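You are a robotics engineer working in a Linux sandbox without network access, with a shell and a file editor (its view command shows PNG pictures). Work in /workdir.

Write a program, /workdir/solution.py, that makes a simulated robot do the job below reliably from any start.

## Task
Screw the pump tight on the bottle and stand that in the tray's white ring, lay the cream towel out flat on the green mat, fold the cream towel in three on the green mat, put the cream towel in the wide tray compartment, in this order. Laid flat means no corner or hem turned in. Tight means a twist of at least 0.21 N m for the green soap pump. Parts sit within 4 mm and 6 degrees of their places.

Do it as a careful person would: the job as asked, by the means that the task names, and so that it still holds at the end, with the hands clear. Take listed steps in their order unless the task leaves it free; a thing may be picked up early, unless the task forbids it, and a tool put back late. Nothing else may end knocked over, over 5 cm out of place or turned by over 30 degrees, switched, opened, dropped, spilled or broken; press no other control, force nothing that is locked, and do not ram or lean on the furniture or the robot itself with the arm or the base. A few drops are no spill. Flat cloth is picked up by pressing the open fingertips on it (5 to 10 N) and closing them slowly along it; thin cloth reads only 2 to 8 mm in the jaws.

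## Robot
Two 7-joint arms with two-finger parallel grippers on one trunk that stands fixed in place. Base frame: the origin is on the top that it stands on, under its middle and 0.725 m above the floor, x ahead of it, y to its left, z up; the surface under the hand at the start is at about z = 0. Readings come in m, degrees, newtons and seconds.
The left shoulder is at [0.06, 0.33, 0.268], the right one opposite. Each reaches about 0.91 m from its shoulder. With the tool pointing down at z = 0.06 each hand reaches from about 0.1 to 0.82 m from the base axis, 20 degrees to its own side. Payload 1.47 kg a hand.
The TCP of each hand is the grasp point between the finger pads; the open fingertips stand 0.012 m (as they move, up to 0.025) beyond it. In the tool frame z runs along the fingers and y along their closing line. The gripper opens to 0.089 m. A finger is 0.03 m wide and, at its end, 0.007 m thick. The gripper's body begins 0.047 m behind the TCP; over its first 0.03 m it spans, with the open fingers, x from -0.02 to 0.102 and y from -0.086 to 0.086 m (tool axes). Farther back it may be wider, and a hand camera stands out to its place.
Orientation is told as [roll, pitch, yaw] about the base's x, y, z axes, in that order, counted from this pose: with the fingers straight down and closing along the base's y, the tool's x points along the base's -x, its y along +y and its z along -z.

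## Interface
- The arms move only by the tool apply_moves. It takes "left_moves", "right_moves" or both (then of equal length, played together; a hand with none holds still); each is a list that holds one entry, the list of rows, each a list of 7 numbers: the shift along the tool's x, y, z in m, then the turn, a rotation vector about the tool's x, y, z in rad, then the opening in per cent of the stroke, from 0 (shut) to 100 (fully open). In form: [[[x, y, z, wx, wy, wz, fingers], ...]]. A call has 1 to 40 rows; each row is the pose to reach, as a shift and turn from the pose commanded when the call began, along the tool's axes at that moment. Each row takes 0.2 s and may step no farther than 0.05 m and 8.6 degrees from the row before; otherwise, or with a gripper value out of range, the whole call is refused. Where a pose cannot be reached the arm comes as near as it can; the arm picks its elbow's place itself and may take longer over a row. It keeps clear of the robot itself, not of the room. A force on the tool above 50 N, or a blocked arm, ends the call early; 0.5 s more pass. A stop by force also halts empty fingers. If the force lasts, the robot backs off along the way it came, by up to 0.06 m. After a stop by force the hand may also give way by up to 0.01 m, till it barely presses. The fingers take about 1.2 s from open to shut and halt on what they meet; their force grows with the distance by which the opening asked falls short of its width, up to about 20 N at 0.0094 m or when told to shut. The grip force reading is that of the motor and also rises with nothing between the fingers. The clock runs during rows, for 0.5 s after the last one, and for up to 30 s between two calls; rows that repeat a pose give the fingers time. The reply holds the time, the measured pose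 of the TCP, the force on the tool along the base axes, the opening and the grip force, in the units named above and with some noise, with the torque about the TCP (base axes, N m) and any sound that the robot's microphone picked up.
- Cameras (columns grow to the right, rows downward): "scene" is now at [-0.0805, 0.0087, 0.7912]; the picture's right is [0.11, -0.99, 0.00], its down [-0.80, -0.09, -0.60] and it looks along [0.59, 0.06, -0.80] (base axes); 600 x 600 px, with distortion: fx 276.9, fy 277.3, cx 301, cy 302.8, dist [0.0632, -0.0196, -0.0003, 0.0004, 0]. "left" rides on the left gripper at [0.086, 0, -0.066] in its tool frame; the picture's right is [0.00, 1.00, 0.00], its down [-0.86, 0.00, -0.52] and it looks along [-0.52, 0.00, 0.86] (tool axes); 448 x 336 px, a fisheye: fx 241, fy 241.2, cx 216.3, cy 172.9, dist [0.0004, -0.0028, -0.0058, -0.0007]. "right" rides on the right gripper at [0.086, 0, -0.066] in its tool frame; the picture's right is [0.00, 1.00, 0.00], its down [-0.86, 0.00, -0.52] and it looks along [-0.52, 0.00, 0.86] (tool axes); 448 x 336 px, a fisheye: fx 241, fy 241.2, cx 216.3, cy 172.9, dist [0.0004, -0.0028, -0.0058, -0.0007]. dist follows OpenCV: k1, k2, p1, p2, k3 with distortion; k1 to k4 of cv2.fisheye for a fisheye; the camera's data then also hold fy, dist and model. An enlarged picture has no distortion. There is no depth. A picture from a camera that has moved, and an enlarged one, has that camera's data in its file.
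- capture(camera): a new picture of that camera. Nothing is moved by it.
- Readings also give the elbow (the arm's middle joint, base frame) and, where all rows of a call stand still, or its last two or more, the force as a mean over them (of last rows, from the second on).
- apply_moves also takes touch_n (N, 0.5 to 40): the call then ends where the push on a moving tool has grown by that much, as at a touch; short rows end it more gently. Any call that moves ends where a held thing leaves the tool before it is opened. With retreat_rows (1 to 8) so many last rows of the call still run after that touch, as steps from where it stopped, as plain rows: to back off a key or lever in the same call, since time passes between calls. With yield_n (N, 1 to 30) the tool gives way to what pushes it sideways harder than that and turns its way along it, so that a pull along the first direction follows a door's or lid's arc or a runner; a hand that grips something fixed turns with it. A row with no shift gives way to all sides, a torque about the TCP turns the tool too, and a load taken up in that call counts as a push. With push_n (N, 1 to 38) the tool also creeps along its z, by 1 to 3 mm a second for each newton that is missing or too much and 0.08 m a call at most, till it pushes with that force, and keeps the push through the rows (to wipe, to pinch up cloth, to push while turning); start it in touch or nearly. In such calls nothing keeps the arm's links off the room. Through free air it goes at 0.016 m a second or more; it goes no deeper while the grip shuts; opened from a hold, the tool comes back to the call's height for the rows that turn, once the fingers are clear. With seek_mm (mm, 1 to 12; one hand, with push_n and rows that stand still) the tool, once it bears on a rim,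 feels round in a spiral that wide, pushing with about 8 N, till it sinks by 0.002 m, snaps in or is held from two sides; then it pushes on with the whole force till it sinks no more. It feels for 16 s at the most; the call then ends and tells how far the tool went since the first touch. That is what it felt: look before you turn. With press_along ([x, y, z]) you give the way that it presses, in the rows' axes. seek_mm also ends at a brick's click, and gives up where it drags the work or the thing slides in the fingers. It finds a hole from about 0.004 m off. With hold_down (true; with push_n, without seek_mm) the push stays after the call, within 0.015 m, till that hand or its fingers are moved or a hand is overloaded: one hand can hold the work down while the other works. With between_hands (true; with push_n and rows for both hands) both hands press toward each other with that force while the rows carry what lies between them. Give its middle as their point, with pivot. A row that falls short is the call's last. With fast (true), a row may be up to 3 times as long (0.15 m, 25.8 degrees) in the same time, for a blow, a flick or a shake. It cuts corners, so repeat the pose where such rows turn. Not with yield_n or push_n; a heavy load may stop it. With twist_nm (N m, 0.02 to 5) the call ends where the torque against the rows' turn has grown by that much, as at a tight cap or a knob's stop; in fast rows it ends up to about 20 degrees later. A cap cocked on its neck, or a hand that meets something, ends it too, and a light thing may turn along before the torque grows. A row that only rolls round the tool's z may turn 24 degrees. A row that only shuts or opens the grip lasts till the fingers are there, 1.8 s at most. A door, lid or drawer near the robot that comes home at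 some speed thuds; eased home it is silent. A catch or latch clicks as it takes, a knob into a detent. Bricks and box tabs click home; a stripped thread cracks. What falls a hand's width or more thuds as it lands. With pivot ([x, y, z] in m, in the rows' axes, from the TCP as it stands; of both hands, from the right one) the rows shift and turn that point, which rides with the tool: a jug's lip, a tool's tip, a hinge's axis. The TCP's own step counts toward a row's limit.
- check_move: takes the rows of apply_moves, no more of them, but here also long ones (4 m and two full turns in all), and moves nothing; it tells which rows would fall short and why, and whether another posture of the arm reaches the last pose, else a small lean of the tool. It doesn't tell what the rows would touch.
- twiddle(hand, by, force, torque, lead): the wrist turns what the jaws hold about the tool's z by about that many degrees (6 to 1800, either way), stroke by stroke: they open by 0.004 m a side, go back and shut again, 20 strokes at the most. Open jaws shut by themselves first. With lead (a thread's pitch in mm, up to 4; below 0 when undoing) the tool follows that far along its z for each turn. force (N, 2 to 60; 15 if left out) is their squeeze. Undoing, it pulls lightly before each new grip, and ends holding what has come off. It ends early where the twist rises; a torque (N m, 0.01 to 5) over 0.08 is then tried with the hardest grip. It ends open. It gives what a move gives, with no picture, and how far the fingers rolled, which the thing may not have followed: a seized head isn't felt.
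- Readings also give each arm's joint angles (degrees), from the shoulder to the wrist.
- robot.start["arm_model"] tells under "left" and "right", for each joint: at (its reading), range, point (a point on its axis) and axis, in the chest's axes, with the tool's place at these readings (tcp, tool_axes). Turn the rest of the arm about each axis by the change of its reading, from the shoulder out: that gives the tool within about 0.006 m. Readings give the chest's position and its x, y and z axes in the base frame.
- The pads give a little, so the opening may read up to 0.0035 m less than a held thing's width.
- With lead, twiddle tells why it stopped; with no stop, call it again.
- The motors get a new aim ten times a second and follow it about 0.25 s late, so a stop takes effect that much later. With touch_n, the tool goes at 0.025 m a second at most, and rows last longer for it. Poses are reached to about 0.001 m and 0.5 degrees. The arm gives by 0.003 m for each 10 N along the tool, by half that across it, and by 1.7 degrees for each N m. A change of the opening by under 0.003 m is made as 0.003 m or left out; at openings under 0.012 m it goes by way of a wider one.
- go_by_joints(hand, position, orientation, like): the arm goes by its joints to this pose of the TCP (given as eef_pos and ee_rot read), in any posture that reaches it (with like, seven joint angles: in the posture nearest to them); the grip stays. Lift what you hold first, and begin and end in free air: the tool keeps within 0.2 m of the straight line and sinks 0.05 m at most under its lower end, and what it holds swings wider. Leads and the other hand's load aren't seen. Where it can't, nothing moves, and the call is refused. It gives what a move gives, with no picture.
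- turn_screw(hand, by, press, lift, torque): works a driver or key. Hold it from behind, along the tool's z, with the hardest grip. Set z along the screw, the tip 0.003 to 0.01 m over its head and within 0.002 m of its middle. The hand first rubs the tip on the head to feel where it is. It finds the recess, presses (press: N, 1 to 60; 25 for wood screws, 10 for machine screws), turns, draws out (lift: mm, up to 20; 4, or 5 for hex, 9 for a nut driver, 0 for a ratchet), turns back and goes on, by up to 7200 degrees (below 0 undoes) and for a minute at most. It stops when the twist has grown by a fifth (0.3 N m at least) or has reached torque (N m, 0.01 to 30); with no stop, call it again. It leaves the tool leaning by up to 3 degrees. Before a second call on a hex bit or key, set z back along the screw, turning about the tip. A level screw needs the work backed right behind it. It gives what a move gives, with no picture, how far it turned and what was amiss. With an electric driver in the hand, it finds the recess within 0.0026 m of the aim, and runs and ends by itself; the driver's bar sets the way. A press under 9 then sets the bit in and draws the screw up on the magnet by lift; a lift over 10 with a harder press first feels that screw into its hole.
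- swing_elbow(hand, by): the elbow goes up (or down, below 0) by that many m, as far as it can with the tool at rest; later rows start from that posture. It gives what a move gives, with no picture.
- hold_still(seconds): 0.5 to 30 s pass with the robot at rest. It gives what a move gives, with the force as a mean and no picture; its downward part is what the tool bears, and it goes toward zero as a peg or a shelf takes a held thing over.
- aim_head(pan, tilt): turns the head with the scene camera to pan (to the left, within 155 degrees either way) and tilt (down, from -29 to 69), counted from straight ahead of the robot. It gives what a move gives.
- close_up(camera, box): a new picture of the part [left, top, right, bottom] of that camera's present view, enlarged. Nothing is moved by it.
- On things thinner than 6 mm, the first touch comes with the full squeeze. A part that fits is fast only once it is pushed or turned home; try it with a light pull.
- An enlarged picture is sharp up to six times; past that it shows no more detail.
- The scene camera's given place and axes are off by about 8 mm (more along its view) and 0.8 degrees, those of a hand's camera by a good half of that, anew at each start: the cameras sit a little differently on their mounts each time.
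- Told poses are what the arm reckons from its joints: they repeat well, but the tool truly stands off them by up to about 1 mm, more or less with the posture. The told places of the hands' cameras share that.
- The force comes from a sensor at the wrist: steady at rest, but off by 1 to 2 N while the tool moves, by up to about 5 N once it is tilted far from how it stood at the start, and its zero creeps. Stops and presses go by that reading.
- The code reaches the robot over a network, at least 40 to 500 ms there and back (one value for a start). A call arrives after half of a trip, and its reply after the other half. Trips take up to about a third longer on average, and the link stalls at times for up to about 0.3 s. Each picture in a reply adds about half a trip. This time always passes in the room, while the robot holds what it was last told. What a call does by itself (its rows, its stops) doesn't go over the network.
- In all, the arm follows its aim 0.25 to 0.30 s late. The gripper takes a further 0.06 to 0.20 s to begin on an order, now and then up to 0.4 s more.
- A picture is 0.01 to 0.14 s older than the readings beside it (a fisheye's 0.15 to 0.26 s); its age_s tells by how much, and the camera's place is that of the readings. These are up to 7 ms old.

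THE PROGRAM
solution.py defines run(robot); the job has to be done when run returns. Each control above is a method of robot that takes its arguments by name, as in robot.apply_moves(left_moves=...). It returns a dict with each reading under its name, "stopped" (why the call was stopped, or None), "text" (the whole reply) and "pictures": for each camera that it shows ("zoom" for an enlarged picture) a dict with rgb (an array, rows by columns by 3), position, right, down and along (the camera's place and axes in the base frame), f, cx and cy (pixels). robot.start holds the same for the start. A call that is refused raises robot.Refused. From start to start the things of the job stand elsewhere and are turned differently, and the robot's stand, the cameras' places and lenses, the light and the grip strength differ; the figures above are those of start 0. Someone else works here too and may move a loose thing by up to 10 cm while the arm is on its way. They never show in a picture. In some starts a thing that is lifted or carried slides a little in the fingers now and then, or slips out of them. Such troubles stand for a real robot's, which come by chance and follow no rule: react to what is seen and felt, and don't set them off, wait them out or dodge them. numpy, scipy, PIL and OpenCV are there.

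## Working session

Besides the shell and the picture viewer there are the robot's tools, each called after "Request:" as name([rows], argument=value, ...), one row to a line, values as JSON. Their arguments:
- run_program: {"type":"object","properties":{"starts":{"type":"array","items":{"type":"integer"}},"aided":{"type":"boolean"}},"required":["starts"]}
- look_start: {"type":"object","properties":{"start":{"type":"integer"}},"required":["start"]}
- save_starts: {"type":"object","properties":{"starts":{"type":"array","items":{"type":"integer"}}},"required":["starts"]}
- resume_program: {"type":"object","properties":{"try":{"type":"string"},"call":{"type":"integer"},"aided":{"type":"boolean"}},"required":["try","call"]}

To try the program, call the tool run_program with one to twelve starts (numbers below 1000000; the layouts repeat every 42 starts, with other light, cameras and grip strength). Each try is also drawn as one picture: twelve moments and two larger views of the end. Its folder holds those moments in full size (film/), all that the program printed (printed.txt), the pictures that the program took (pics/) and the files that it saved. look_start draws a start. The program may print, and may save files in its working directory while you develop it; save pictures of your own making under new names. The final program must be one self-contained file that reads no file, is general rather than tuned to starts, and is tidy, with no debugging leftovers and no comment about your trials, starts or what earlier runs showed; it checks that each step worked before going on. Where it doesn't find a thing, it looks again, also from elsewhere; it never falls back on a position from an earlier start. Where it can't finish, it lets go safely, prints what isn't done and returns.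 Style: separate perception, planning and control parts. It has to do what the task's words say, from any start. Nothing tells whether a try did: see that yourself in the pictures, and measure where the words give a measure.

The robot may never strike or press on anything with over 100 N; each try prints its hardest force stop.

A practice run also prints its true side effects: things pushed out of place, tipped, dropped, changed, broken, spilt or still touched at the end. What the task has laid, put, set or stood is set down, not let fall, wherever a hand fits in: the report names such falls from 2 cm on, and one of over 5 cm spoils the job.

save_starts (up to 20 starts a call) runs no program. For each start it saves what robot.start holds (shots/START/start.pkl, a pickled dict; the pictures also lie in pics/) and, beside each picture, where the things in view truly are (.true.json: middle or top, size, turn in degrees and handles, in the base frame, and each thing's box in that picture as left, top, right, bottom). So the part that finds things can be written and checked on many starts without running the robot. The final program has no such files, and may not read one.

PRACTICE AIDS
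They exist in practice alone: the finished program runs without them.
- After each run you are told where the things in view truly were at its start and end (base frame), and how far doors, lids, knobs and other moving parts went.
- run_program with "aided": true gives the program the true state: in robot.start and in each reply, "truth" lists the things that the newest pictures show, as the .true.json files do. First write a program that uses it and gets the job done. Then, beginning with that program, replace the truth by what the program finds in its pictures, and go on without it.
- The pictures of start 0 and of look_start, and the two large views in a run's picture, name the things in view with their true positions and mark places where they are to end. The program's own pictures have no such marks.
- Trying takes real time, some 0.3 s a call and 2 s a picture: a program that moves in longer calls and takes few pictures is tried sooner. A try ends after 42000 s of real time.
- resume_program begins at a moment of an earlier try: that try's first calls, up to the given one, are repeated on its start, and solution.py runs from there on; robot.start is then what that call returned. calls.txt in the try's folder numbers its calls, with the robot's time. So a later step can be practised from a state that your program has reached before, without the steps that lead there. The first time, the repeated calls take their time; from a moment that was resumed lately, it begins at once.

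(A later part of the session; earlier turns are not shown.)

Request:
run_program(starts=[0,1,4,11,2,8,9,14,16,18,20,21], aided=true)

```text
start 0: the program ran to its end; ended at 97 s after 49 calls; force stops 0; side effects: none; picture: runs/009_start0/film.png
truly, at the start (base frame, m): washstand tray middle [0.563, -0.204, 0.01], turned 77.0 degrees; ribbed bottle middle [0.5, -0.164, 0.051], turned 77.0 degrees; green soap pump middle [0.625, -0.195, 0.02], turned -6.0 degrees; cream towel middle [0.355, 0.223, 0.018], its own corners [[0.265, 0.15, 0.007], [0.408, 0.131, 0.003], [0.484, 0.124, 0.003], [0.272, 0.19, 0.058]], 32% lying open; green mat top [0.385, 0.12, 0.0], turned -90.0 degrees; wide tray compartment top [0.571, -0.17, 0.005], turned 77.0 degrees; green soap pump head middle [0.638, -0.132, 0.018], slid to -0.0 (shut 0.0, open 0.009); blank module middle [0.285, 0.392, 0.016], turned -87.0 degrees; blue barred rocker middle [0.375, 0.433, 0.021], turned -90.0 degrees; red switch module middle [0.285, 0.448, 0.018], turned -92.0 degrees; red barred rocker middle [0.375, 0.485, 0.021], turned -90.0 degrees
truly, at the end (base frame, m): washstand tray middle [0.563, -0.204, 0.01], turned 77.0 degrees; ribbed bottle middle [0.5, -0.164, 0.051], turned 77.0 degrees; green soap pump middle [0.481, -0.153, 0.132], turned -147.0 degrees; cream towel middle [0.355, 0.223, 0.018], its own corners [[0.265, 0.15, 0.007], [0.408, 0.131, 0.003], [0.484, 0.124, 0.003], [0.272, 0.19, 0.058]], 32% lying open; green mat top [0.385, 0.12, 0.0], turned -90.0 degrees; wide tray compartment top [0.571, -0.17, 0.005], turned 77.0 degrees; green soap pump head middle [0.517, -0.18, 0.086], slid to -0.0 (shut 0.0, open 0.009); blue barred rocker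 middle [0.375, 0.433, 0.021], turned -90.0 degrees; blank module middle [0.285, 0.392, 0.016], turned -87.0 degrees; red switch module middle [0.285, 0.448, 0.018], turned -92.0 degrees; red barred rocker middle [0.375, 0.485, 0.021], turned -90.0 degrees; rocker board middle [0.375, 0.485, 0.011], turned -90.0 degrees; yellow switch module middle [0.287, 0.504, 0.018], turned -86.0 degrees; yellow barred rocker middle [0.375, 0.537, 0.021], turned -90.0 degrees; socket guard middle [0.21, 0.47, 0.011], turned -105.0 degrees
truly, parts that move: green soap pump head slides from 0 (shut) to 9 (open) mm: -0 at the start, -0 to -0 on the way, -0 at the end

start 1: the program ran to its end; ended at 85 s after 49 calls; force stops 0; side effects: none; picture: runs/009_start1/film.png
truly, at the start (base frame, m): washstand tray middle [0.544, -0.109, 0.01], turned -104.0 degrees; ribbed bottle middle [0.606, -0.15, 0.051], turned -104.0 degrees; green soap pump middle [0.482, -0.118, 0.02], turned 173.0 degrees; cream towel middle [0.158, -0.064, 0.019], its own corners [[0.213, -0.169, 0.007], [0.239, -0.072, 0.007], [0.27, 0.057, 0.006], [0.172, -0.147, 0.052]], 31% lying open; green mat top [0.18, -0.015, 0.0], turned 0.0 degrees; wide tray compartment top [0.536, -0.143, 0.005], turned -104.0 degrees; green soap pump head middle [0.468, -0.18, 0.018], slid to -0.0 (shut 0.0, open 0.009)
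truly, at the end (base frame, m): washstand tray middle [0.544, -0.109, 0.01], turned -104.0 degrees; ribbed bottle middle [0.548, -0.207, 0.03], turned 96.0 degrees; green soap pump middle [0.501, -0.283, 0.013], turned -174.0 degrees; cream towel middle [0.158, -0.064, 0.019], its own corners [[0.213, -0.169, 0.007], [0.239, -0.072, 0.007], [0.27, 0.057, 0.006], [0.172, -0.147, 0.052]], 31% lying open; green mat top [0.18, -0.015, 0.0], turned 0.0 degrees; wide tray compartment top [0.535, -0.143, 0.005], turned -104.0 degrees; green soap pump head middle [0.487, -0.222, 0.027], slid to -0.0 (shut 0.0, open 0.009)
truly, parts that move: green soap pump head slides from 0 (shut) to 9 (open) mm: -0 at the start, -0 to -0 on the way, -0 at the end

start 4: the program ran to its end; ended at 100 s after 49 calls; force stops 0; side effects: none; picture: runs/009_start4/film.png
truly, at the start (base frame, m): washstand tray middle [0.458, -0.25, 0.01], turned -72.0 degrees; ribbed bottle middle [0.532, -0.252, 0.051], turned -72.0 degrees; green soap pump middle [0.41, -0.29, 0.02], turned -155.0 degrees; cream towel middle [0.303, 0.183, 0.018], its own corners [[0.221, 0.103, 0.005], [0.326, 0.105, 0.006], [0.456, 0.119, 0.003], [0.226, 0.152, 0.056]], 31% lying open; green mat top [0.385, 0.12, 0.0], turned -90.0 degrees; wide tray compartment top [0.469, -0.284, 0.005], turned -72.0 degrees; green soap pump head middle [0.431, -0.351, 0.018], slid to -0.0 (shut 0.0, open 0.009); blank module middle [0.285, 0.392, 0.016], turned -87.0 degrees; blue barred rocker middle [0.375, 0.433, 0.021], turned -90.0 degrees; red switch module middle [0.285, 0.448, 0.018], turned -92.0 degrees; red barred rocker middle [0.375, 0.485, 0.021], turned -90.0 degrees; rocker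 board middle [0.375, 0.485, 0.011], turned -90.0 degrees
truly, at the end (base frame, m): washstand tray middle [0.458, -0.25, 0.01], turned -72.0 degrees; ribbed bottle middle [0.531, -0.252, 0.051], turned -89.0 degrees; green soap pump middle [0.53, -0.233, 0.136], turned 127.0 degrees; cream towel middle [0.303, 0.183, 0.018], its own corners [[0.221, 0.103, 0.005], [0.326, 0.105, 0.006], [0.456, 0.119, 0.003], [0.226, 0.152, 0.056]], 31% lying open; green mat top [0.385, 0.12, 0.0], turned -90.0 degrees; wide tray compartment top [0.469, -0.284, 0.005], turned -72.0 degrees; green soap pump head middle [0.518, -0.269, 0.084], slid to -0.0 (shut 0.0, open 0.009); blue barred rocker middle [0.375, 0.433, 0.021], turned -90.0 degrees; blank module middle [0.285, 0.392, 0.016], turned -87.0 degrees; red switch module middle [0.285, 0.448, 0.018], turned -92.0 degrees; red barred rocker middle [0.375, 0.485, 0.021], turned -90.0 degrees; rocker board middle [0.375, 0.485, 0.011], turned -90.0 degrees; yellow switch module middle [0.287, 0.504, 0.018], turned -86.0 degrees; yellow barred rocker middle [0.375, 0.537, 0.021], turned -90.0 degrees; socket guard middle [0.21, 0.47, 0.011], turned -105.0 degrees
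truly, parts that move: green soap pump head slides from 0 (shut) to 9 (open) mm: -0 at the start, -0 to -0 on the way, -0 at the end

start 11: the program ran to its end; ended at 89 s after 49 calls; force stops 0; side effects: none; picture: runs/009_start11/film.png
truly, at the start (base frame, m): washstand tray middle [0.227, 0.002, 0.01], turned 171.0 degrees; ribbed bottle middle [0.191, -0.063, 0.051], turned 171.0 degrees; green soap pump middle [0.214, 0.063, 0.02], turned 88.0 degrees; cream towel middle [0.595, 0.026, 0.019], its own corners [[0.595, 0.136, 0.006], [0.522, 0.061, 0.005], [0.444, -0.04, 0.005], [0.62, 0.104, 0.055]], 31% lying open; green mat top [0.52, 0.015, 0.0], turned -180.0 degrees; wide tray compartment top [0.193, 0.008, 0.005], turned 171.0 degrees; green soap pump head middle [0.15, 0.072, 0.018], slid to -0.0 (shut 0.0, open 0.009); blank module middle [0.792, 0.115, 0.016], turned -177.0 degrees
truly, at the end (base frame, m): washstand tray middle [0.23, 0.003, 0.01], turned 171.0 degrees; ribbed bottle middle [0.262, 0.001, 0.031], turned 118.0 degrees; green soap pump middle [0.239, 0.092, 0.026], turned -139.0 degrees; cream towel middle [0.595, 0.026, 0.019], its own corners [[0.595, 0.136, 0.006], [0.522, 0.061, 0.005], [0.444, -0.04, 0.005], [0.62, 0.104, 0.055]], 31% lying open; green mat top [0.52, 0.015, 0.0], turned -180.0 degrees; wide tray compartment top [0.196, 0.009, 0.005], turned 171.0 degrees; green soap pump head middle [0.278, 0.042, 0.016], slid to -0.0 (shut 0.0, open 0.009)
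truly, parts that move: green soap pump head slides from 0 (shut) to 9 (open) mm: -0 at the start, -0 to -0 on the way, -0 at the end

start 2: the program ran to its end; ended at 4 s after 1 calls; force stops 0; side effects: none; picture: runs/009_start2/film.png
truly, at the start (base frame, m): washstand tray middle [0.34, -0.32, 0.01], turned -10.0 degrees; ribbed bottle middle [0.378, -0.256, 0.051], turned -10.0 degrees; green soap pump middle [0.352, -0.382, 0.02], turned -94.0 degrees; cream towel middle [0.335, 0.081, 0.019], its own corners [[0.229, 0.029, 0.005], [0.329, -0.005, 0.005], [0.463, -0.025, 0.004], [0.25, 0.072, 0.056]], 32% lying open; green mat top [0.385, 0.02, 0.0], turned -90.0 degrees; wide tray compartment top [0.375, -0.327, 0.005], turned -10.0 degrees; green soap pump head middle [0.416, -0.392, 0.018], slid to -0.0 (shut 0.0, open 0.009); blank module middle [0.285, 0.292, 0.016], turned -87.0 degrees; blue barred rocker middle [0.375, 0.333, 0.021], turned -90.0 degrees; red switch module middle [0.285, 0.348, 0.018], turned -92.0 degrees; red barred rocker middle [0.375, 0.385, 0.021], turned -90.0 degrees; rocker board middle [0.375, 0.385, 0.011], turned -90.0 degrees
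truly, at the end (base frame, m): washstand tray middle [0.34, -0.32, 0.01], turned -10.0 degrees; ribbed bottle middle [0.378, -0.256, 0.051], turned -10.0 degrees; green soap pump middle [0.352, -0.382, 0.02], turned -94.0 degrees; cream towel middle [0.335, 0.081, 0.019], its own corners [[0.229, 0.029, 0.005], [0.329, -0.005, 0.005], [0.463, -0.025, 0.004], [0.25, 0.072, 0.056]], 32% lying open; green mat top [0.385, 0.02, 0.0], turned -90.0 degrees; wide tray compartment top [0.375, -0.327, 0.005], turned -10.0 degrees; blank module middle [0.285, 0.292, 0.016], turned -87.0 degrees; green soap pump head middle [0.416, -0.392, 0.018], slid to -0.0 (shut 0.0, open 0.009); blue barred rocker middle [0.375, 0.333, 0.021], turned -90.0 degrees; red switch module middle [0.285, 0.348, 0.018], turned -92.0 degrees; red barred rocker middle [0.375, 0.385, 0.021], turned -90.0 degrees; rocker board middle [0.375, 0.385, 0.011], turned -90.0 degrees
truly, parts that move: green soap pump head slides from 0 (shut) to 9 (open) mm: -0 at the start, -0 to -0 on the way, -0 at the end
EXC

start 8: the program ran to its end; ended at 4 s after 1 calls; force stops 0; side effects: none; picture: runs/009_start8/film.png
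truly, at the start (base frame, m): washstand tray middle [0.453, -0.31, 0.01], turned 88.0 degrees; ribbed bottle middle [0.384, -0.282, 0.051], turned 88.0 degrees; green soap pump middle [0.512, -0.289, 0.02], turned 5.0 degrees; cream towel middle [0.363, 0.094, 0.019], its own corners [[0.247, 0.072, 0.007], [0.335, 0.012, 0.007], [0.457, -0.042, 0.006], [0.277, 0.103, 0.054]], 32% lying open; green mat top [0.385, 0.02, 0.0], turned -90.0 degrees; wide tray compartment top [0.454, -0.275, 0.005], turned 88.0 degrees; green soap pump head middle [0.512, -0.224, 0.018], slid to -0.0 (shut 0.0, open 0.009); blank module middle [0.285, 0.292, 0.016], turned -87.0 degrees; blue barred rocker middle [0.375, 0.333, 0.021], turned -90.0 degrees; red switch module middle [0.285, 0.348, 0.018], turned -92.0 degrees
truly, at the end (base frame, m): washstand tray middle [0.453, -0.31, 0.01], turned 88.0 degrees; ribbed bottle middle [0.384, -0.282, 0.051], turned 88.0 degrees; green soap pump middle [0.512, -0.289, 0.02], turned 5.0 degrees; cream towel middle [0.363, 0.094, 0.019], its own corners [[0.247, 0.072, 0.007], [0.335, 0.012, 0.007], [0.457, -0.042, 0.006], [0.277, 0.103, 0.054]], 32% lying open; green mat top [0.385, 0.02, 0.0], turned -90.0 degrees; wide tray compartment top [0.454, -0.275, 0.005], turned 88.0 degrees; blank module middle [0.285, 0.292, 0.016], turned -87.0 degrees; green soap pump head middle [0.512, -0.224, 0.018], slid to -0.0 (shut 0.0, open 0.009); blue barred rocker middle [0.375, 0.333, 0.021], turned -90.0 degrees; red switch module middle [0.285, 0.348, 0.018], turned -92.0 degrees
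truly, parts that move: green soap pump head slides from 0 (shut) to 9 (open) mm: -0 at the start, -0 to -0 on the way, -0 at the end
EXC

start 9: the program ran to its end; ended at 4 s after 1 calls; force stops 0; side effects: none; picture: runs/009_start9/film.png
truly, at the start (base frame, m): washstand tray middle [0.458, -0.331, 0.01], turned 80.0 degrees; ribbed bottle middle [0.394, -0.294, 0.051], turned 80.0 degrees; green soap pump middle [0.519, -0.319, 0.02], turned -4.0 degrees; cream towel middle [0.394, 0.088, 0.018], its own corners [[0.287, 0.07, 0.003], [0.376, 0.007, 0.005], [0.495, -0.04, 0.005], [0.317, 0.092, 0.061]], 31% lying open; green mat top [0.385, 0.02, 0.0], turned -90.0 degrees; wide tray compartment top [0.464, -0.296, 0.005], turned 80.0 degrees; green soap pump head middle [0.529, -0.255, 0.018], slid to -0.0 (shut 0.0, open 0.009); blank module middle [0.285, 0.292, 0.016], turned -87.0 degrees; blue barred rocker middle [0.375, 0.333, 0.021], turned -90.0 degrees; red switch module middle [0.285, 0.348, 0.018], turned -92.0 degrees
truly, at the end (base frame, m): washstand tray middle [0.458, -0.331, 0.01], turned 80.0 degrees; ribbed bottle middle [0.394, -0.294, 0.051], turned 80.0 degrees; green soap pump middle [0.519, -0.319, 0.02], turned -4.0 degrees; cream towel middle [0.394, 0.088, 0.018], its own corners [[0.287, 0.07, 0.003], [0.376, 0.007, 0.005], [0.495, -0.04, 0.005], [0.317, 0.092, 0.061]], 31% lying open; green mat top [0.385, 0.02, 0.0], turned -90.0 degrees; wide tray compartment top [0.464, -0.296, 0.005], turned 80.0 degrees; blank module middle [0.285, 0.292, 0.016], turned -87.0 degrees; green soap pump head middle [0.529, -0.255, 0.018], slid to -0.0 (shut 0.0, open 0.009); blue barred rocker middle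 [0.375, 0.333, 0.021], turned -90.0 degrees; red switch module middle [0.285, 0.348, 0.018], turned -92.0 degrees
truly, parts that move: green soap pump head slides from 0 (shut) to 9 (open) mm: -0 at the start, -0 to -0 on the way, -0 at the end
EXC

start 14: the program ran to its end; ended at 4 s after 1 calls; force stops 0; side effects: none; picture: runs/009_start14/film.png
truly, at the start (base frame, m): washstand tray middle [0.465, -0.316, 0.01], turned 134.0 degrees; ribbed bottle middle [0.397, -0.347, 0.051], turned 134.0 degrees; green soap pump middle [0.491, -0.26, 0.02], turned 51.0 degrees; cream towel middle [0.361, 0.114, 0.019], its own corners [[0.258, 0.058, 0.007], [0.358, 0.027, 0.007], [0.483, 0.002, 0.006], [0.277, 0.106, 0.055]], 32% lying open; green mat top [0.385, 0.02, 0.0], turned -90.0 degrees; wide tray compartment top [0.441, -0.291, 0.005], turned 134.0 degrees; green soap pump head middle [0.445, -0.215, 0.018], slid to -0.0 (shut 0.0, open 0.009); blank module middle [0.285, 0.292, 0.016], turned -87.0 degrees; blue barred rocker middle [0.375, 0.333, 0.021], turned -90.0 degrees; red switch module middle [0.285, 0.348, 0.018], turned -92.0 degrees
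truly, at the end (base frame, m): washstand tray middle [0.465, -0.316, 0.01], turned 134.0 degrees; ribbed bottle middle [0.397, -0.347, 0.051], turned 134.0 degrees; green soap pump middle [0.491, -0.26, 0.02], turned 51.0 degrees; cream towel middle [0.361, 0.114, 0.019], its own corners [[0.258, 0.058, 0.007], [0.358, 0.027, 0.007], [0.483, 0.002, 0.006], [0.277, 0.106, 0.055]], 32% lying open; green mat top [0.385, 0.02, 0.0], turned -90.0 degrees; wide tray compartment top [0.441, -0.291, 0.005], turned 134.0 degrees; green soap pump head middle [0.445, -0.215, 0.018], slid to -0.0 (shut 0.0, open 0.009); blank module middle [0.285, 0.292, 0.016], turned -87.0 degrees; blue barred rocker middle [0.375, 0.333, 0.021], turned -90.0 degrees; red switch module middle [0.285, 0.348, 0.018], turned -92.0 degrees
truly, parts that move: green soap pump head slides from 0 (shut) to 9 (open) mm: -0 at the start, -0 to -0 on the way, -0 at the end
EXC

start 16: the program ran to its end; ended at 17 s after 6 calls; force stops 0; side effects: guest towel is still touched; picture: runs/009_start16/film.png
truly, at the start (base frame, m): washstand tray middle [0.316, -0.343, 0.01], turned 75.0 degrees; ribbed bottle middle [0.255, -0.301, 0.051], turned 75.0 degrees; green soap pump middle [0.378, -0.337, 0.02], turned -9.0 degrees; cream towel middle [0.322, 0.087, 0.019], its own corners [[0.212, 0.043, 0.006], [0.347, -0.014, 0.003], [0.434, -0.03, 0.007], [0.236, 0.094, 0.062]], 32% lying open; green mat top [0.385, 0.02, 0.0], turned -90.0 degrees; wide tray compartment top [0.325, -0.31, 0.005], turned 75.0 degrees; green soap pump head middle [0.393, -0.275, 0.018], slid to -0.0 (shut 0.0, open 0.009); blue barred rocker middle [0.375, 0.333, 0.021], turned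 -90.0 degrees; blank module middle [0.285, 0.292, 0.016], turned -87.0 degrees; red barred rocker middle [0.375, 0.385, 0.021], turned -90.0 degrees; red switch module middle [0.285, 0.348, 0.018], turned -92.0 degrees; rocker board middle [0.375, 0.385, 0.011], turned -90.0 degrees
truly, at the end (base frame, m): washstand tray middle [0.316, -0.343, 0.01], turned 75.0 degrees; ribbed bottle middle [0.255, -0.301, 0.051], turned 75.0 degrees; green soap pump middle [0.378, -0.337, 0.02], turned -9.0 degrees; cream towel middle [0.382, 0.014, 0.275], its own corners [[0.333, -0.032, 0.047], [0.504, 0.062, 0.149], [0.383, 0.017, 0.499], [0.344, -0.07, 0.292]], 10% lying open; green mat top [0.385, 0.02, 0.0], turned -90.0 degrees; wide tray compartment top [0.325, -0.31, 0.005], turned 75.0 degrees; green soap pump head middle [0.393, -0.275, 0.018], slid to -0.0 (shut 0.0, open 0.009)
truly, parts that move: green soap pump head slides from 0 (shut) to 9 (open) mm: -0 at the start, -0 to -0 on the way, -0 at the end
EXC

start 18: the program ran to its end; ended at 4 s after 1 calls; force stops 0; side effects: none; picture: runs/009_start18/film.png
truly, at the start (base frame, m): washstand tray middle [0.494, -0.329, 0.01], turned 58.0 degrees; ribbed bottle middle [0.447, -0.271, 0.051], turned 58.0 degrees; green soap pump middle [0.555, -0.34, 0.02], turned -25.0 degrees; cream towel middle [0.387, 0.004, 0.019], its own corners [[0.271, 0.008, 0.006], [0.343, -0.062, 0.004], [0.456, -0.145, 0.007], [0.309, 0.035, 0.055]], 31% lying open; green mat top [0.385, 0.02, 0.0], turned -90.0 degrees; wide tray compartment top [0.512, -0.299, 0.005], turned 58.0 degrees; green soap pump head middle [0.588, -0.284, 0.018], slid to -0.0 (shut 0.0, open 0.009); blue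 barred rocker middle [0.375, 0.333, 0.021], turned -90.0 degrees; blank module middle [0.285, 0.292, 0.016], turned -87.0 degrees; red barred rocker middle [0.375, 0.385, 0.021], turned -90.0 degrees; red switch module middle [0.285, 0.348, 0.018], turned -92.0 degrees; rocker board middle [0.375, 0.385, 0.011], turned -90.0 degrees; yellow barred rocker middle [0.375, 0.437, 0.021], turned -90.0 degrees; yellow switch module middle [0.287, 0.404, 0.018], turned -86.0 degrees; socket guard middle [0.21, 0.37, 0.011], turned -105.0 degrees
truly, at the end (base frame, m): washstand tray middle [0.494, -0.329, 0.01], turned 58.0 degrees; ribbed bottle middle [0.447, -0.271, 0.051], turned 58.0 degrees; green soap pump middle [0.555, -0.34, 0.02], turned -25.0 degrees; cream towel middle [0.387, 0.004, 0.019], its own corners [[0.271, 0.008, 0.006], [0.343, -0.062, 0.004], [0.456, -0.145, 0.007], [0.309, 0.035, 0.055]], 31% lying open; green mat top [0.385, 0.02, 0.0], turned -90.0 degrees; wide tray compartment top [0.512, -0.299, 0.005], turned 58.0 degrees; blue barred rocker middle [0.375, 0.333, 0.021], turned -90.0 degrees; blank module middle [0.285, 0.292, 0.016], turned -87.0 degrees; red barred rocker middle [0.375, 0.385, 0.021], turned -90.0 degrees; red switch module middle [0.285, 0.348, 0.018], turned -92.0 degrees; rocker board middle [0.375, 0.385, 0.011], turned -90.0 degrees; green soap pump head middle [0.588, -0.284, 0.018], slid to -0.0 (shut 0.0, open 0.009); yellow barred rocker middle [0.375, 0.437, 0.021], turned -90.0 degrees; yellow switch module middle [0.287, 0.404, 0.018], turned -86.0 degrees; socket guard middle [0.21, 0.37, 0.011], turned -105.0 degrees
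truly, parts that move: green soap pump head slides from 0 (shut) to 9 (open) mm: -0 at the start, -0 to -0 on the way, -0 at the end
EXC

start 20: the program ran to its end; ended at 18 s after 6 calls; force stops 0; side effects: guest towel is still touched; picture: runs/009_start20/film.png
truly, at the start (base frame, m): washstand tray middle [0.384, -0.351, 0.01], turned -25.0 degrees; ribbed bottle middle [0.436, -0.299, 0.051], turned -25.0 degrees; green soap pump middle [0.38, -0.414, 0.02], turned -108.0 degrees; cream towel middle [0.341, 0.112, 0.018], its own corners [[0.229, 0.085, 0.006], [0.362, 0.022, 0.003], [0.417, -0.032, 0.005], [0.249, 0.128, 0.058]], 32% lying open; green mat top [0.385, 0.02, 0.0], turned -90.0 degrees; wide tray compartment top [0.416, -0.366, 0.005], turned -25.0 degrees; green soap pump head middle [0.439, -0.44, 0.018], slid to -0.0 (shut 0.0, open 0.009); blue barred rocker middle [0.375, 0.333, 0.021], turned -90.0 degrees; blank module middle [0.285, 0.292, 0.016], turned -87.0 degrees
truly, at the end (base frame, m): washstand tray middle [0.384, -0.351, 0.01], turned -25.0 degrees; ribbed bottle middle [0.436, -0.299, 0.051], turned -25.0 degrees; green soap pump middle [0.38, -0.414, 0.02], turned -108.0 degrees; cream towel middle [0.384, 0.016, 0.271], its own corners [[0.34, -0.011, 0.038], [0.502, 0.028, 0.135], [0.384, 0.021, 0.496], [0.409, -0.043, 0.302]], 9% lying open; green mat top [0.385, 0.02, 0.0], turned -90.0 degrees; wide tray compartment top [0.416, -0.366, 0.005], turned -25.0 degrees; green soap pump head middle [0.439, -0.44, 0.018], slid to -0.0 (shut 0.0, open 0.009)
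truly, parts that move: green soap pump head slides from 0 (shut) to 9 (open) mm: -0 at the start, -0 to -0 on the way, -0 at the end
EXC

start 21: the program ran to its end; ended at 18 s after 6 calls; force stops 0; side effects: guest towel is still touched; picture: runs/009_start21/film.png
truly, at the start (base frame, m): washstand tray middle [0.347, -0.335, 0.01], turned -112.0 degrees; ribbed bottle middle [0.402, -0.385, 0.051], turned -112.0 degrees; green soap pump middle [0.284, -0.335, 0.02], turned 165.0 degrees; cream towel middle [0.324, 0.12, 0.018], its own corners [[0.226, 0.057, 0.007], [0.327, 0.025, 0.021], [0.457, 0.022, 0.006], [0.243, 0.098, 0.057]], 32% lying open; green mat top [0.385, 0.02, 0.0], turned -90.0 degrees; wide tray compartment top [0.334, -0.368, 0.005], turned -112.0 degrees; green soap pump head middle [0.262, -0.395, 0.018], slid to -0.0 (shut 0.0, open 0.009); blue barred rocker middle [0.375, 0.333, 0.021], turned -90.0 degrees; blank module middle [0.285, 0.292, 0.016], turned -87.0 degrees
truly, at the end (base frame, m): washstand tray middle [0.347, -0.335, 0.01], turned -112.0 degrees; ribbed bottle middle [0.402, -0.385, 0.051], turned -112.0 degrees; green soap pump middle [0.284, -0.335, 0.02], turned 165.0 degrees; cream towel middle [0.378, 0.022, 0.272], its own corners [[0.333, -0.003, 0.041], [0.445, 0.115, 0.136], [0.387, 0.02, 0.497], [0.368, -0.067, 0.293]], 9% lying open; green mat top [0.385, 0.02, 0.0], turned -90.0 degrees; wide tray compartment top [0.334, -0.368, 0.005], turned -112.0 degrees; green soap pump head middle [0.262, -0.395, 0.018], slid to -0.0 (shut 0.0, open 0.009)
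truly, parts that move: green soap pump head slides from 0 (shut) to 9 (open) mm: -0 at the start, -0 to -0 on the way, -0 at the end
EXC
```

```bash
cd /workdir; head -42 runs/009_start0/log.txt | cut -c1-210; tail -3 runs/009_start2/log.txt; cat runs/009_start16/log.txt | cut -c1-220
```

```text
#1 go_by  t=3.7/11 l p=[0.3612,0.3293,0.3988] r=[-0.2,0.1,-179.8] F=[0.3,-0.1,0.0] T=[0.02,0.04,0.0] g=0.0888/0.1
#2 go_by  t=7.4/23 r p=[0.3609,-0.3303,0.3988] r=[-0.1,-0.2,180.0] F=[0.1,0.1,0.1] T=[0.0,0.02,0.0] g=0.0888/0.0
#3 go_by  t=10.5/34 r p=[0.6292,-0.1572,0.2357] r=[0.0,-19.9,-96.1] F=[-0.3,-0.1,0.8] T=[0.06,-0.04,0.01] g=0.0888/0.0
#4 apply  t=13.1/41 r p=[0.6287,-0.1557,0.0748] r=[0.0,-19.9,-96.1] F=[0.1,-0.2,0.8] T=[0.07,0.01,-0.01] g=0.0488/0.0
#5 apply  t=14.5/46 r p=[0.6294,-0.1565,0.035] r=[0.0,-20.4,-95.6] F=[0.2,-0.3,0.6] T=[0.08,0.02,-0.01] g=0.0488/0.1
#6 apply  t=16.9/54 r p=[0.6294,-0.1559,0.0355] r=[0.1,-20.3,-95.6] F=[0.4,-0.2,1.2] T=[0.11,-0.01,0.0] g=0.0289/19.7
    green soap pump [0.625, -0.195, 0.02] yaw -6.0 tilt 90 {}
    ribbed bottle [0.5, -0.164, 0.051] yaw 77.0 tilt 0 {}
#7 apply  t=18.8/61 r p=[0.6294,-0.1574,0.2344] r=[-0.2,-20.1,-96.0] F=[-0.1,-0.1,0.2] T=[0.03,-0.01,0.01] g=0.0289/19.8
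    green soap pump [0.625, -0.196, 0.219] yaw -6.0 tilt 89 {}
    ribbed bottle [0.5, -0.164, 0.051] yaw 77.0 tilt 0 {}
#8 capture {'camera': 'right'}
#9 go_by  t=21.5/74 r p=[0.4894,-0.1532,0.2257] r=[-0.1,-70.2,-44.8] F=[-0.4,0.3,-0.2] T=[-0.02,-0.04,0.01] g=0.0289/20.0
insert yaw 315 [ 50.   6.   1. 130. -72.  79. -45.]
#10 apply  t=22.4/78 r p=[0.4887,-0.153,0.1959] r=[-0.1,-70.0,-45.0] F=[-0.5,0.3,-0.4] T=[-0.04,-0.04,0.03] g=0.0289/20.1
    green soap pump [0.514, -0.179, 0.216] yaw 33.0 tilt 139 {}
    ribbed bottle [0.5, -0.164, 0.051] yaw 77.0 tilt 0 {}
#11 capture {'camera': 'right'}
#12 apply  t=24.4/88 r p=[0.4891,-0.1529,0.1178] r=[0.1,-69.9,-45.2] F=[-0.5,0.4,0.0] T=[-0.01,-0.02,0.02] g=0.0289/19.9
    green soap pump [0.514, -0.179, 0.138] yaw 32.0 tilt 139 {}
    ribbed bottle [0.501, -0.164, 0.051] yaw 77.0 tilt 0 {}
#13 capture {'camera': 'right'}
#14 apply {'touch_n': 2.5} t=26.1/97 r p=[0.4891,-0.1534,0.1158] r=[0.0,-69.8,-45.2] F=[-0.8,0.4,0.7] T=[-0.01,-0.03,0.04] g=0.0289/20.3
      >> ["stopped in row 3 (right hand): the force on the tool changed by as much as was asked; the commanded pose now lies on the row's line, as far along as the tool got"]
    green soap pump [0.514, -0.18, 0.136] yaw 32.0 tilt 139 {}
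    ribbed bottle [0.501, -0.165, 0.052] yaw 77.0 tilt 2 {}
#15 apply  t=27.7/102 r p=[0.4888,-0.1531,0.1157] r=[0.0,-69.8,-45.1] F=[-0.7,0.5,0.0] T=[-0.02,-0.04,0.02] g=0.0629/0.1
    green soap pump [0.519, -0.178, 0.132] yaw 35.0 tilt 132 {}
    ribbed bottle [0.5, -0.164, 0.051] yaw 77.0 tilt 0 {}
#16 apply  t=29.7/108 r p=[0.4491,-0.1134,0.2468] r=[-0.1,-69.8,-45.0] F=[-0.7,0.6,-0.1] T=[-0.04,-0.05,0.02] g=0.0629/0.1
    green soap pump [0.519, -0.178, 0.132] yaw 35.0 tilt 132 {}
    ribbed bottle [0.5, -0.164, 0.051] yaw 77.0 tilt 0 {}
#17 close_up {'camera': 'right', 'box': [121, 0, 312, 191]}
#18 go_by  t=32.4/118 r p=[0.4998,-0.1645,0.2397] r=[-0.2,0.0,-135.0] F=[0.1,-0.1,-0.2] T=[0.03,0.02,0.0] g=0.0629/0.1
#19 apply  t=33.6/121 r p=[0.5007,-0.1638,0.1827] r=[0.0,0.1,-134.9] F=[0.0,-0.1,0.2] T=[0.01,0.01,0.0] g=0.0888/0.1
#20 capture {'camera': 'right'}
#21 apply  t=36.1/130 r p=[0.5006,-0.1639,0.1829] r=[0.0,0.2,-134.9] F=[0.1,0.0,-0.1] T=[0.0,0.01,0.0] g=0.0/14.5
    green soap pump [0.519, -0.178, 0.132] yaw 35.0 tilt 132 {}
    ribbed bottle [0.5, -0.164, 0.051] yaw 77.0 tilt 0 {}
#22 apply {'push_n': 3,'twist_nm': 0.2} t=40.3/143 r p=[0.5003,-0.1643,0.1605] r=[-0.1,0.0,44.7] F=[-0.3,0.0,-0.2] T=[0.0,-0.03,0.0] g=0.0/13.6
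    green soap pump [0.519, -0.178, 0.132] yaw 35.0 tilt 132 {}
    ribbed bottle [0.5, -0.164, 0.051] yaw 77.0 tilt 0 {}
    raise Failure(f"the {hand} arm finds no way")
<run_path>.Failure: the left arm finds no way

   towel [[0.212, 0.043, 0.006], [0.347, -0.014, 0.003], [0.434, -0.03, 0.007], [0.236, 0.094, 0.062]] 0.32 0.062
#1 go_by  t=3.7/7 r p=[0.362,-0.3304,0.3989] r=[0.1,0.1,-180.0] F=[0.0,0.0,0.1] T=[0.0,-0.01,-0.01] g=0.0888/0.0
#2 go_by  t=5.0/10 l p=[0.428,-0.006,0.1995] r=[0.2,0.2,12.7] F=[0.3,-0.1,-0.3] T=[0.02,0.03,-0.01] g=0.0888/0.1
#3 apply  t=6.5/19 l p=[0.4295,-0.0055,0.0405] r=[-0.1,-0.2,13.0] F=[0.1,0.0,0.0] T=[-0.01,0.01,0.0] g=0.0708/0.1
#4 apply {'touch_n': 3} t=8.2/47 l p=[0.4295,-0.0058,0.0228] r=[0.0,-0.2,13.0] F=[0.0,0.4,1.4] T=[0.06,0.0,-0.01] g=0.0713/0.7
      >> ["stopped in row 4 (left hand): the force on the tool changed by as much as was asked; the commanded pose now lies on the row's line, as far along as the tool got"]
#5 apply {'push_n': 8} t=12.7/107 l p=[0.4308,-0.0065,0.028] r=[-0.5,-0.4,13.1] F=[-0.1,1.6,7.7] T=[0.06,0.04,0.0] g=0.0043/25.8
#6 apply  t=17.1/163 l p=[0.3859,0.0183,0.5165] r=[0.3,0.1,13.2] F=[0.0,0.2,-0.8] T=[-0.01,0.01,0.01] g=0.0041/25.2
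   towel [[0.333, -0.032, 0.047], [0.506, 0.058, 0.15], [0.383, 0.017, 0.499], [0.342, -0.071, 0.293]] 0.1 0.513
0->1 bearing 27.484858519613 d 102.94262426579456 3 -114.98123960621602
Traceback (most recent call last):
  File "solution.py", line 675, in run
    try: f(spy,rig,pl,room,var)
         ~^^^^^^^^^^^^^^^^^^^^^
  File "solution.py", line 660, in exp_towel
    plan=pl.one(hand,sc,rig.joints(),costs=[0,1],from_here=True)[0]; R=plan.poses[-1][1]
         ~~~~~~~~~~~~~~~~~~~~~~~~~~~~~~~~~~~~~~~~~~~~~~~~~~~~~~~^^^
IndexError: list index out of range
```

```bash
cd /workdir; ls; wc -l src/* dev/*; cat src/00_head.py src/10_geom.py src/20_pic.py
```

```text
__pycache__
dev
geo.py
m1.py
mk.sh
mont.py
pics
runs
s2.py
shots
solution.py
src
start0
survey.py
tile.py
v
   26 src/00_head.py
   83 src/10_geom.py
   46 src/20_pic.py
  117 src/30_arm.py
  145 src/35_plan.py
  131 src/40_rig.py
   23 dev/e1.py
   23 dev/e2.py
   17 dev/e3.py
   26 dev/e4.py
   80 dev/e5.py
   48 dev/hooks.py
   15 dev/kin0.py
   96 dev/lib0.py
   18 dev/ov.py
   22 dev/track_test.py
  916 total
"""Screws the pump on the bottle, stands it in the ring, then flattens, folds and stows the towel.

Parts, in this order: geometry, perception, planning, control, and the job itself.
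Lengths are in metres; angles are in degrees, except for joint vectors (radians).
"""
import itertools

import cv2
import numpy as np
from scipy import ndimage, optimize
from scipy.spatial.transform import Rotation

HANDS = ("left", "right")
OTHER = {"left": "right", "right": "left"}
SIDE = {"left": 1.0, "right": -1.0}
UP = np.array([0.0, 0.0, 1.0])
TOOL_DOWN = np.diag([-1.0, 1.0, -1.0])
STROKE = 0.089
CAMERA_IN_TOOL = np.array([0.086, 0.0, -0.066])
SIGHT_PITCH = 17.0          # from the tool's z to the middle of the view that the fingers leave free


class Failure(Exception):
    """A step could not be done."""


# ---------------------------------------------------------------- geometry

def unit(v):
    v = np.asarray(v, float)
    return v / np.linalg.norm(v, axis=-1, keepdims=True)


def at_height(point, z):
    return np.array([point[0], point[1], z], float)


def heading(yaw):
    return np.array([np.cos(np.radians(yaw)), np.sin(np.radians(yaw)), 0.0])


def bearing(v):
    return float(np.degrees(np.arctan2(v[1], v[0])))


def wrap(angle, period=360.0):
    return (angle + period / 2) % period - period / 2


def turn(axis, angle):
    return Rotation.from_rotvec(unit(axis) * angle, degrees=True).as_matrix()


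def tool(yaw, lean=0.0):
    """Tool axes with the fingers down, leaning towards `yaw`; the camera is then above."""
    return turn(UP, yaw) @ turn([0, 1, 0], -lean) @ TOOL_DOWN


def axes_from_reading(angles):
    return Rotation.from_euler("xyz", angles, degrees=True).as_matrix() @ TOOL_DOWN


def reading_from_axes(axes):
    return Rotation.from_matrix(axes @ TOOL_DOWN.T).as_euler("xyz", degrees=True)


def viewpoint(target, yaw, distance, depression=90.0):
    """Tool pose from which the hand's camera looks at a target."""
    axes = tool(yaw, 90.0 - depression - SIGHT_PITCH)
    sight = tool(yaw, 90.0 - depression)[:, 2]
    return np.asarray(target) - sight * distance - axes @ CAMERA_IN_TOOL, axes


class Box:
    """A level rectangle; its first side runs along `yaw`."""

    def __init__(self, centre, yaw, size):
        self.centre, self.yaw, self.size = at_height(centre, 0.0), float(yaw), np.asarray(size, float)
        self.along, self.across = heading(yaw), heading(yaw + 90)

    def local(self, points):
        offset = np.asarray(points)[..., :2] - self.centre[:2]
        return np.stack([offset @ self.along[:2], offset @ self.across[:2]], -1)

    def world(self, u, v, z=0.0):
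        u, v = np.asarray(u, float)[..., None], np.asarray(v, float)[..., None]
        return self.centre + u * self.along + v * self.across + z * UP

    def corners(self, z=0.0):
        return self.world(np.array([1, -1, -1, 1]) * self.size[0] / 2, np.array([1, 1, -1, -1]) * self.size[1] / 2, z)

    def distance(self, points):
        """Level distance to the outline, negative inside."""
        excess = np.abs(self.local(points)) - self.size / 2
        return np.linalg.norm(np.maximum(excess, 0), axis=-1) + np.minimum(excess.max(-1), 0)


def steps_between(a, b, step, step_angle):
    angle = np.degrees(Rotation.from_matrix(a[1].T @ b[1]).magnitude())
    return max(1, int(np.ceil(max(np.linalg.norm(b[0] - a[0]) / step, angle / step_angle) - 1e-6)))


def interpolate(a, b, count):
    """`count` poses from just after pose a up to pose b."""
    spin = Rotation.from_matrix(a[1].T @ b[1]).as_rotvec()
    return [(a[0] + (b[0] - a[0]) * t, a[1] @ Rotation.from_rotvec(spin * t).as_matrix())
            for t in np.arange(1, count + 1) / count]


# ---------------------------------------------------------------- perception: pictures

class Picture:
    """A picture with its camera."""

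    def __init__(self, data):
        self.data = data
        self.rgb, self.f = data["rgb"], data["f"]
        self.position = np.asarray(data["position"], float)
        self.axes = np.array([data["right"], data["down"], data["along"]], float).T
        self.focal = np.array([data["f"], data.get("fy", data["f"])])
        self.middle = np.array([data["cx"], data["cy"]])
        self.dist, self.fisheye = data.get("dist"), data.get("model") == "fisheye"

    def placed(self, position, axes):
        return Picture({**self.data, "position": position, "right": axes[:, 0], "down": axes[:, 1], "along": axes[:, 2]})

    def carried(self, old, new):
        """The same camera after its hand has gone from one pose to another."""
        change = new[1] @ old[1].T
        return self.placed(new[0] + change @ (self.position - old[0]), change @ self.axes)

    def project(self, points):
        x, y, z = np.moveaxis((np.asarray(points, float) - self.position) @ self.axes, -1, 0)
        k = self.dist
        if self.fisheye:
            radius = np.hypot(x, y) + 1e-12
            angle = np.arctan2(radius, z)
            square = np.minimum(angle, 1.3) ** 2
            scale = angle * (1 + square * (k[0] + square * (k[1] + square * (k[2] + square * k[3])))) / radius
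            u, v = x * scale, y * scale
        else:
            u, v = x / np.maximum(z, 1e-3), y / np.maximum(z, 1e-3)
            if k is not None:
                square = np.minimum(u * u + v * v, 2.5)
                scale = 1 + square * (k[0] + square * (k[1] + square * k[4]))
                u, v = (u * scale + 2 * k[2] * u * v + k[3] * (square + 2 * u * u),
                        v * scale + 2 * k[3] * u * v + k[2] * (square + 2 * v * v))
        return np.stack([u, v], -1) * self.focal + self.middle

    def sample(self, points, image=None):
        """Colours seen at a grid of points; black where they are out of view."""
        uv = np.clip(self.project(points), -1e4, 1e4).astype(np.float32)
        return cv2.remap(self.rgb if image is None else image, uv[..., 0], uv[..., 1], cv2.INTER_LINEAR)
```

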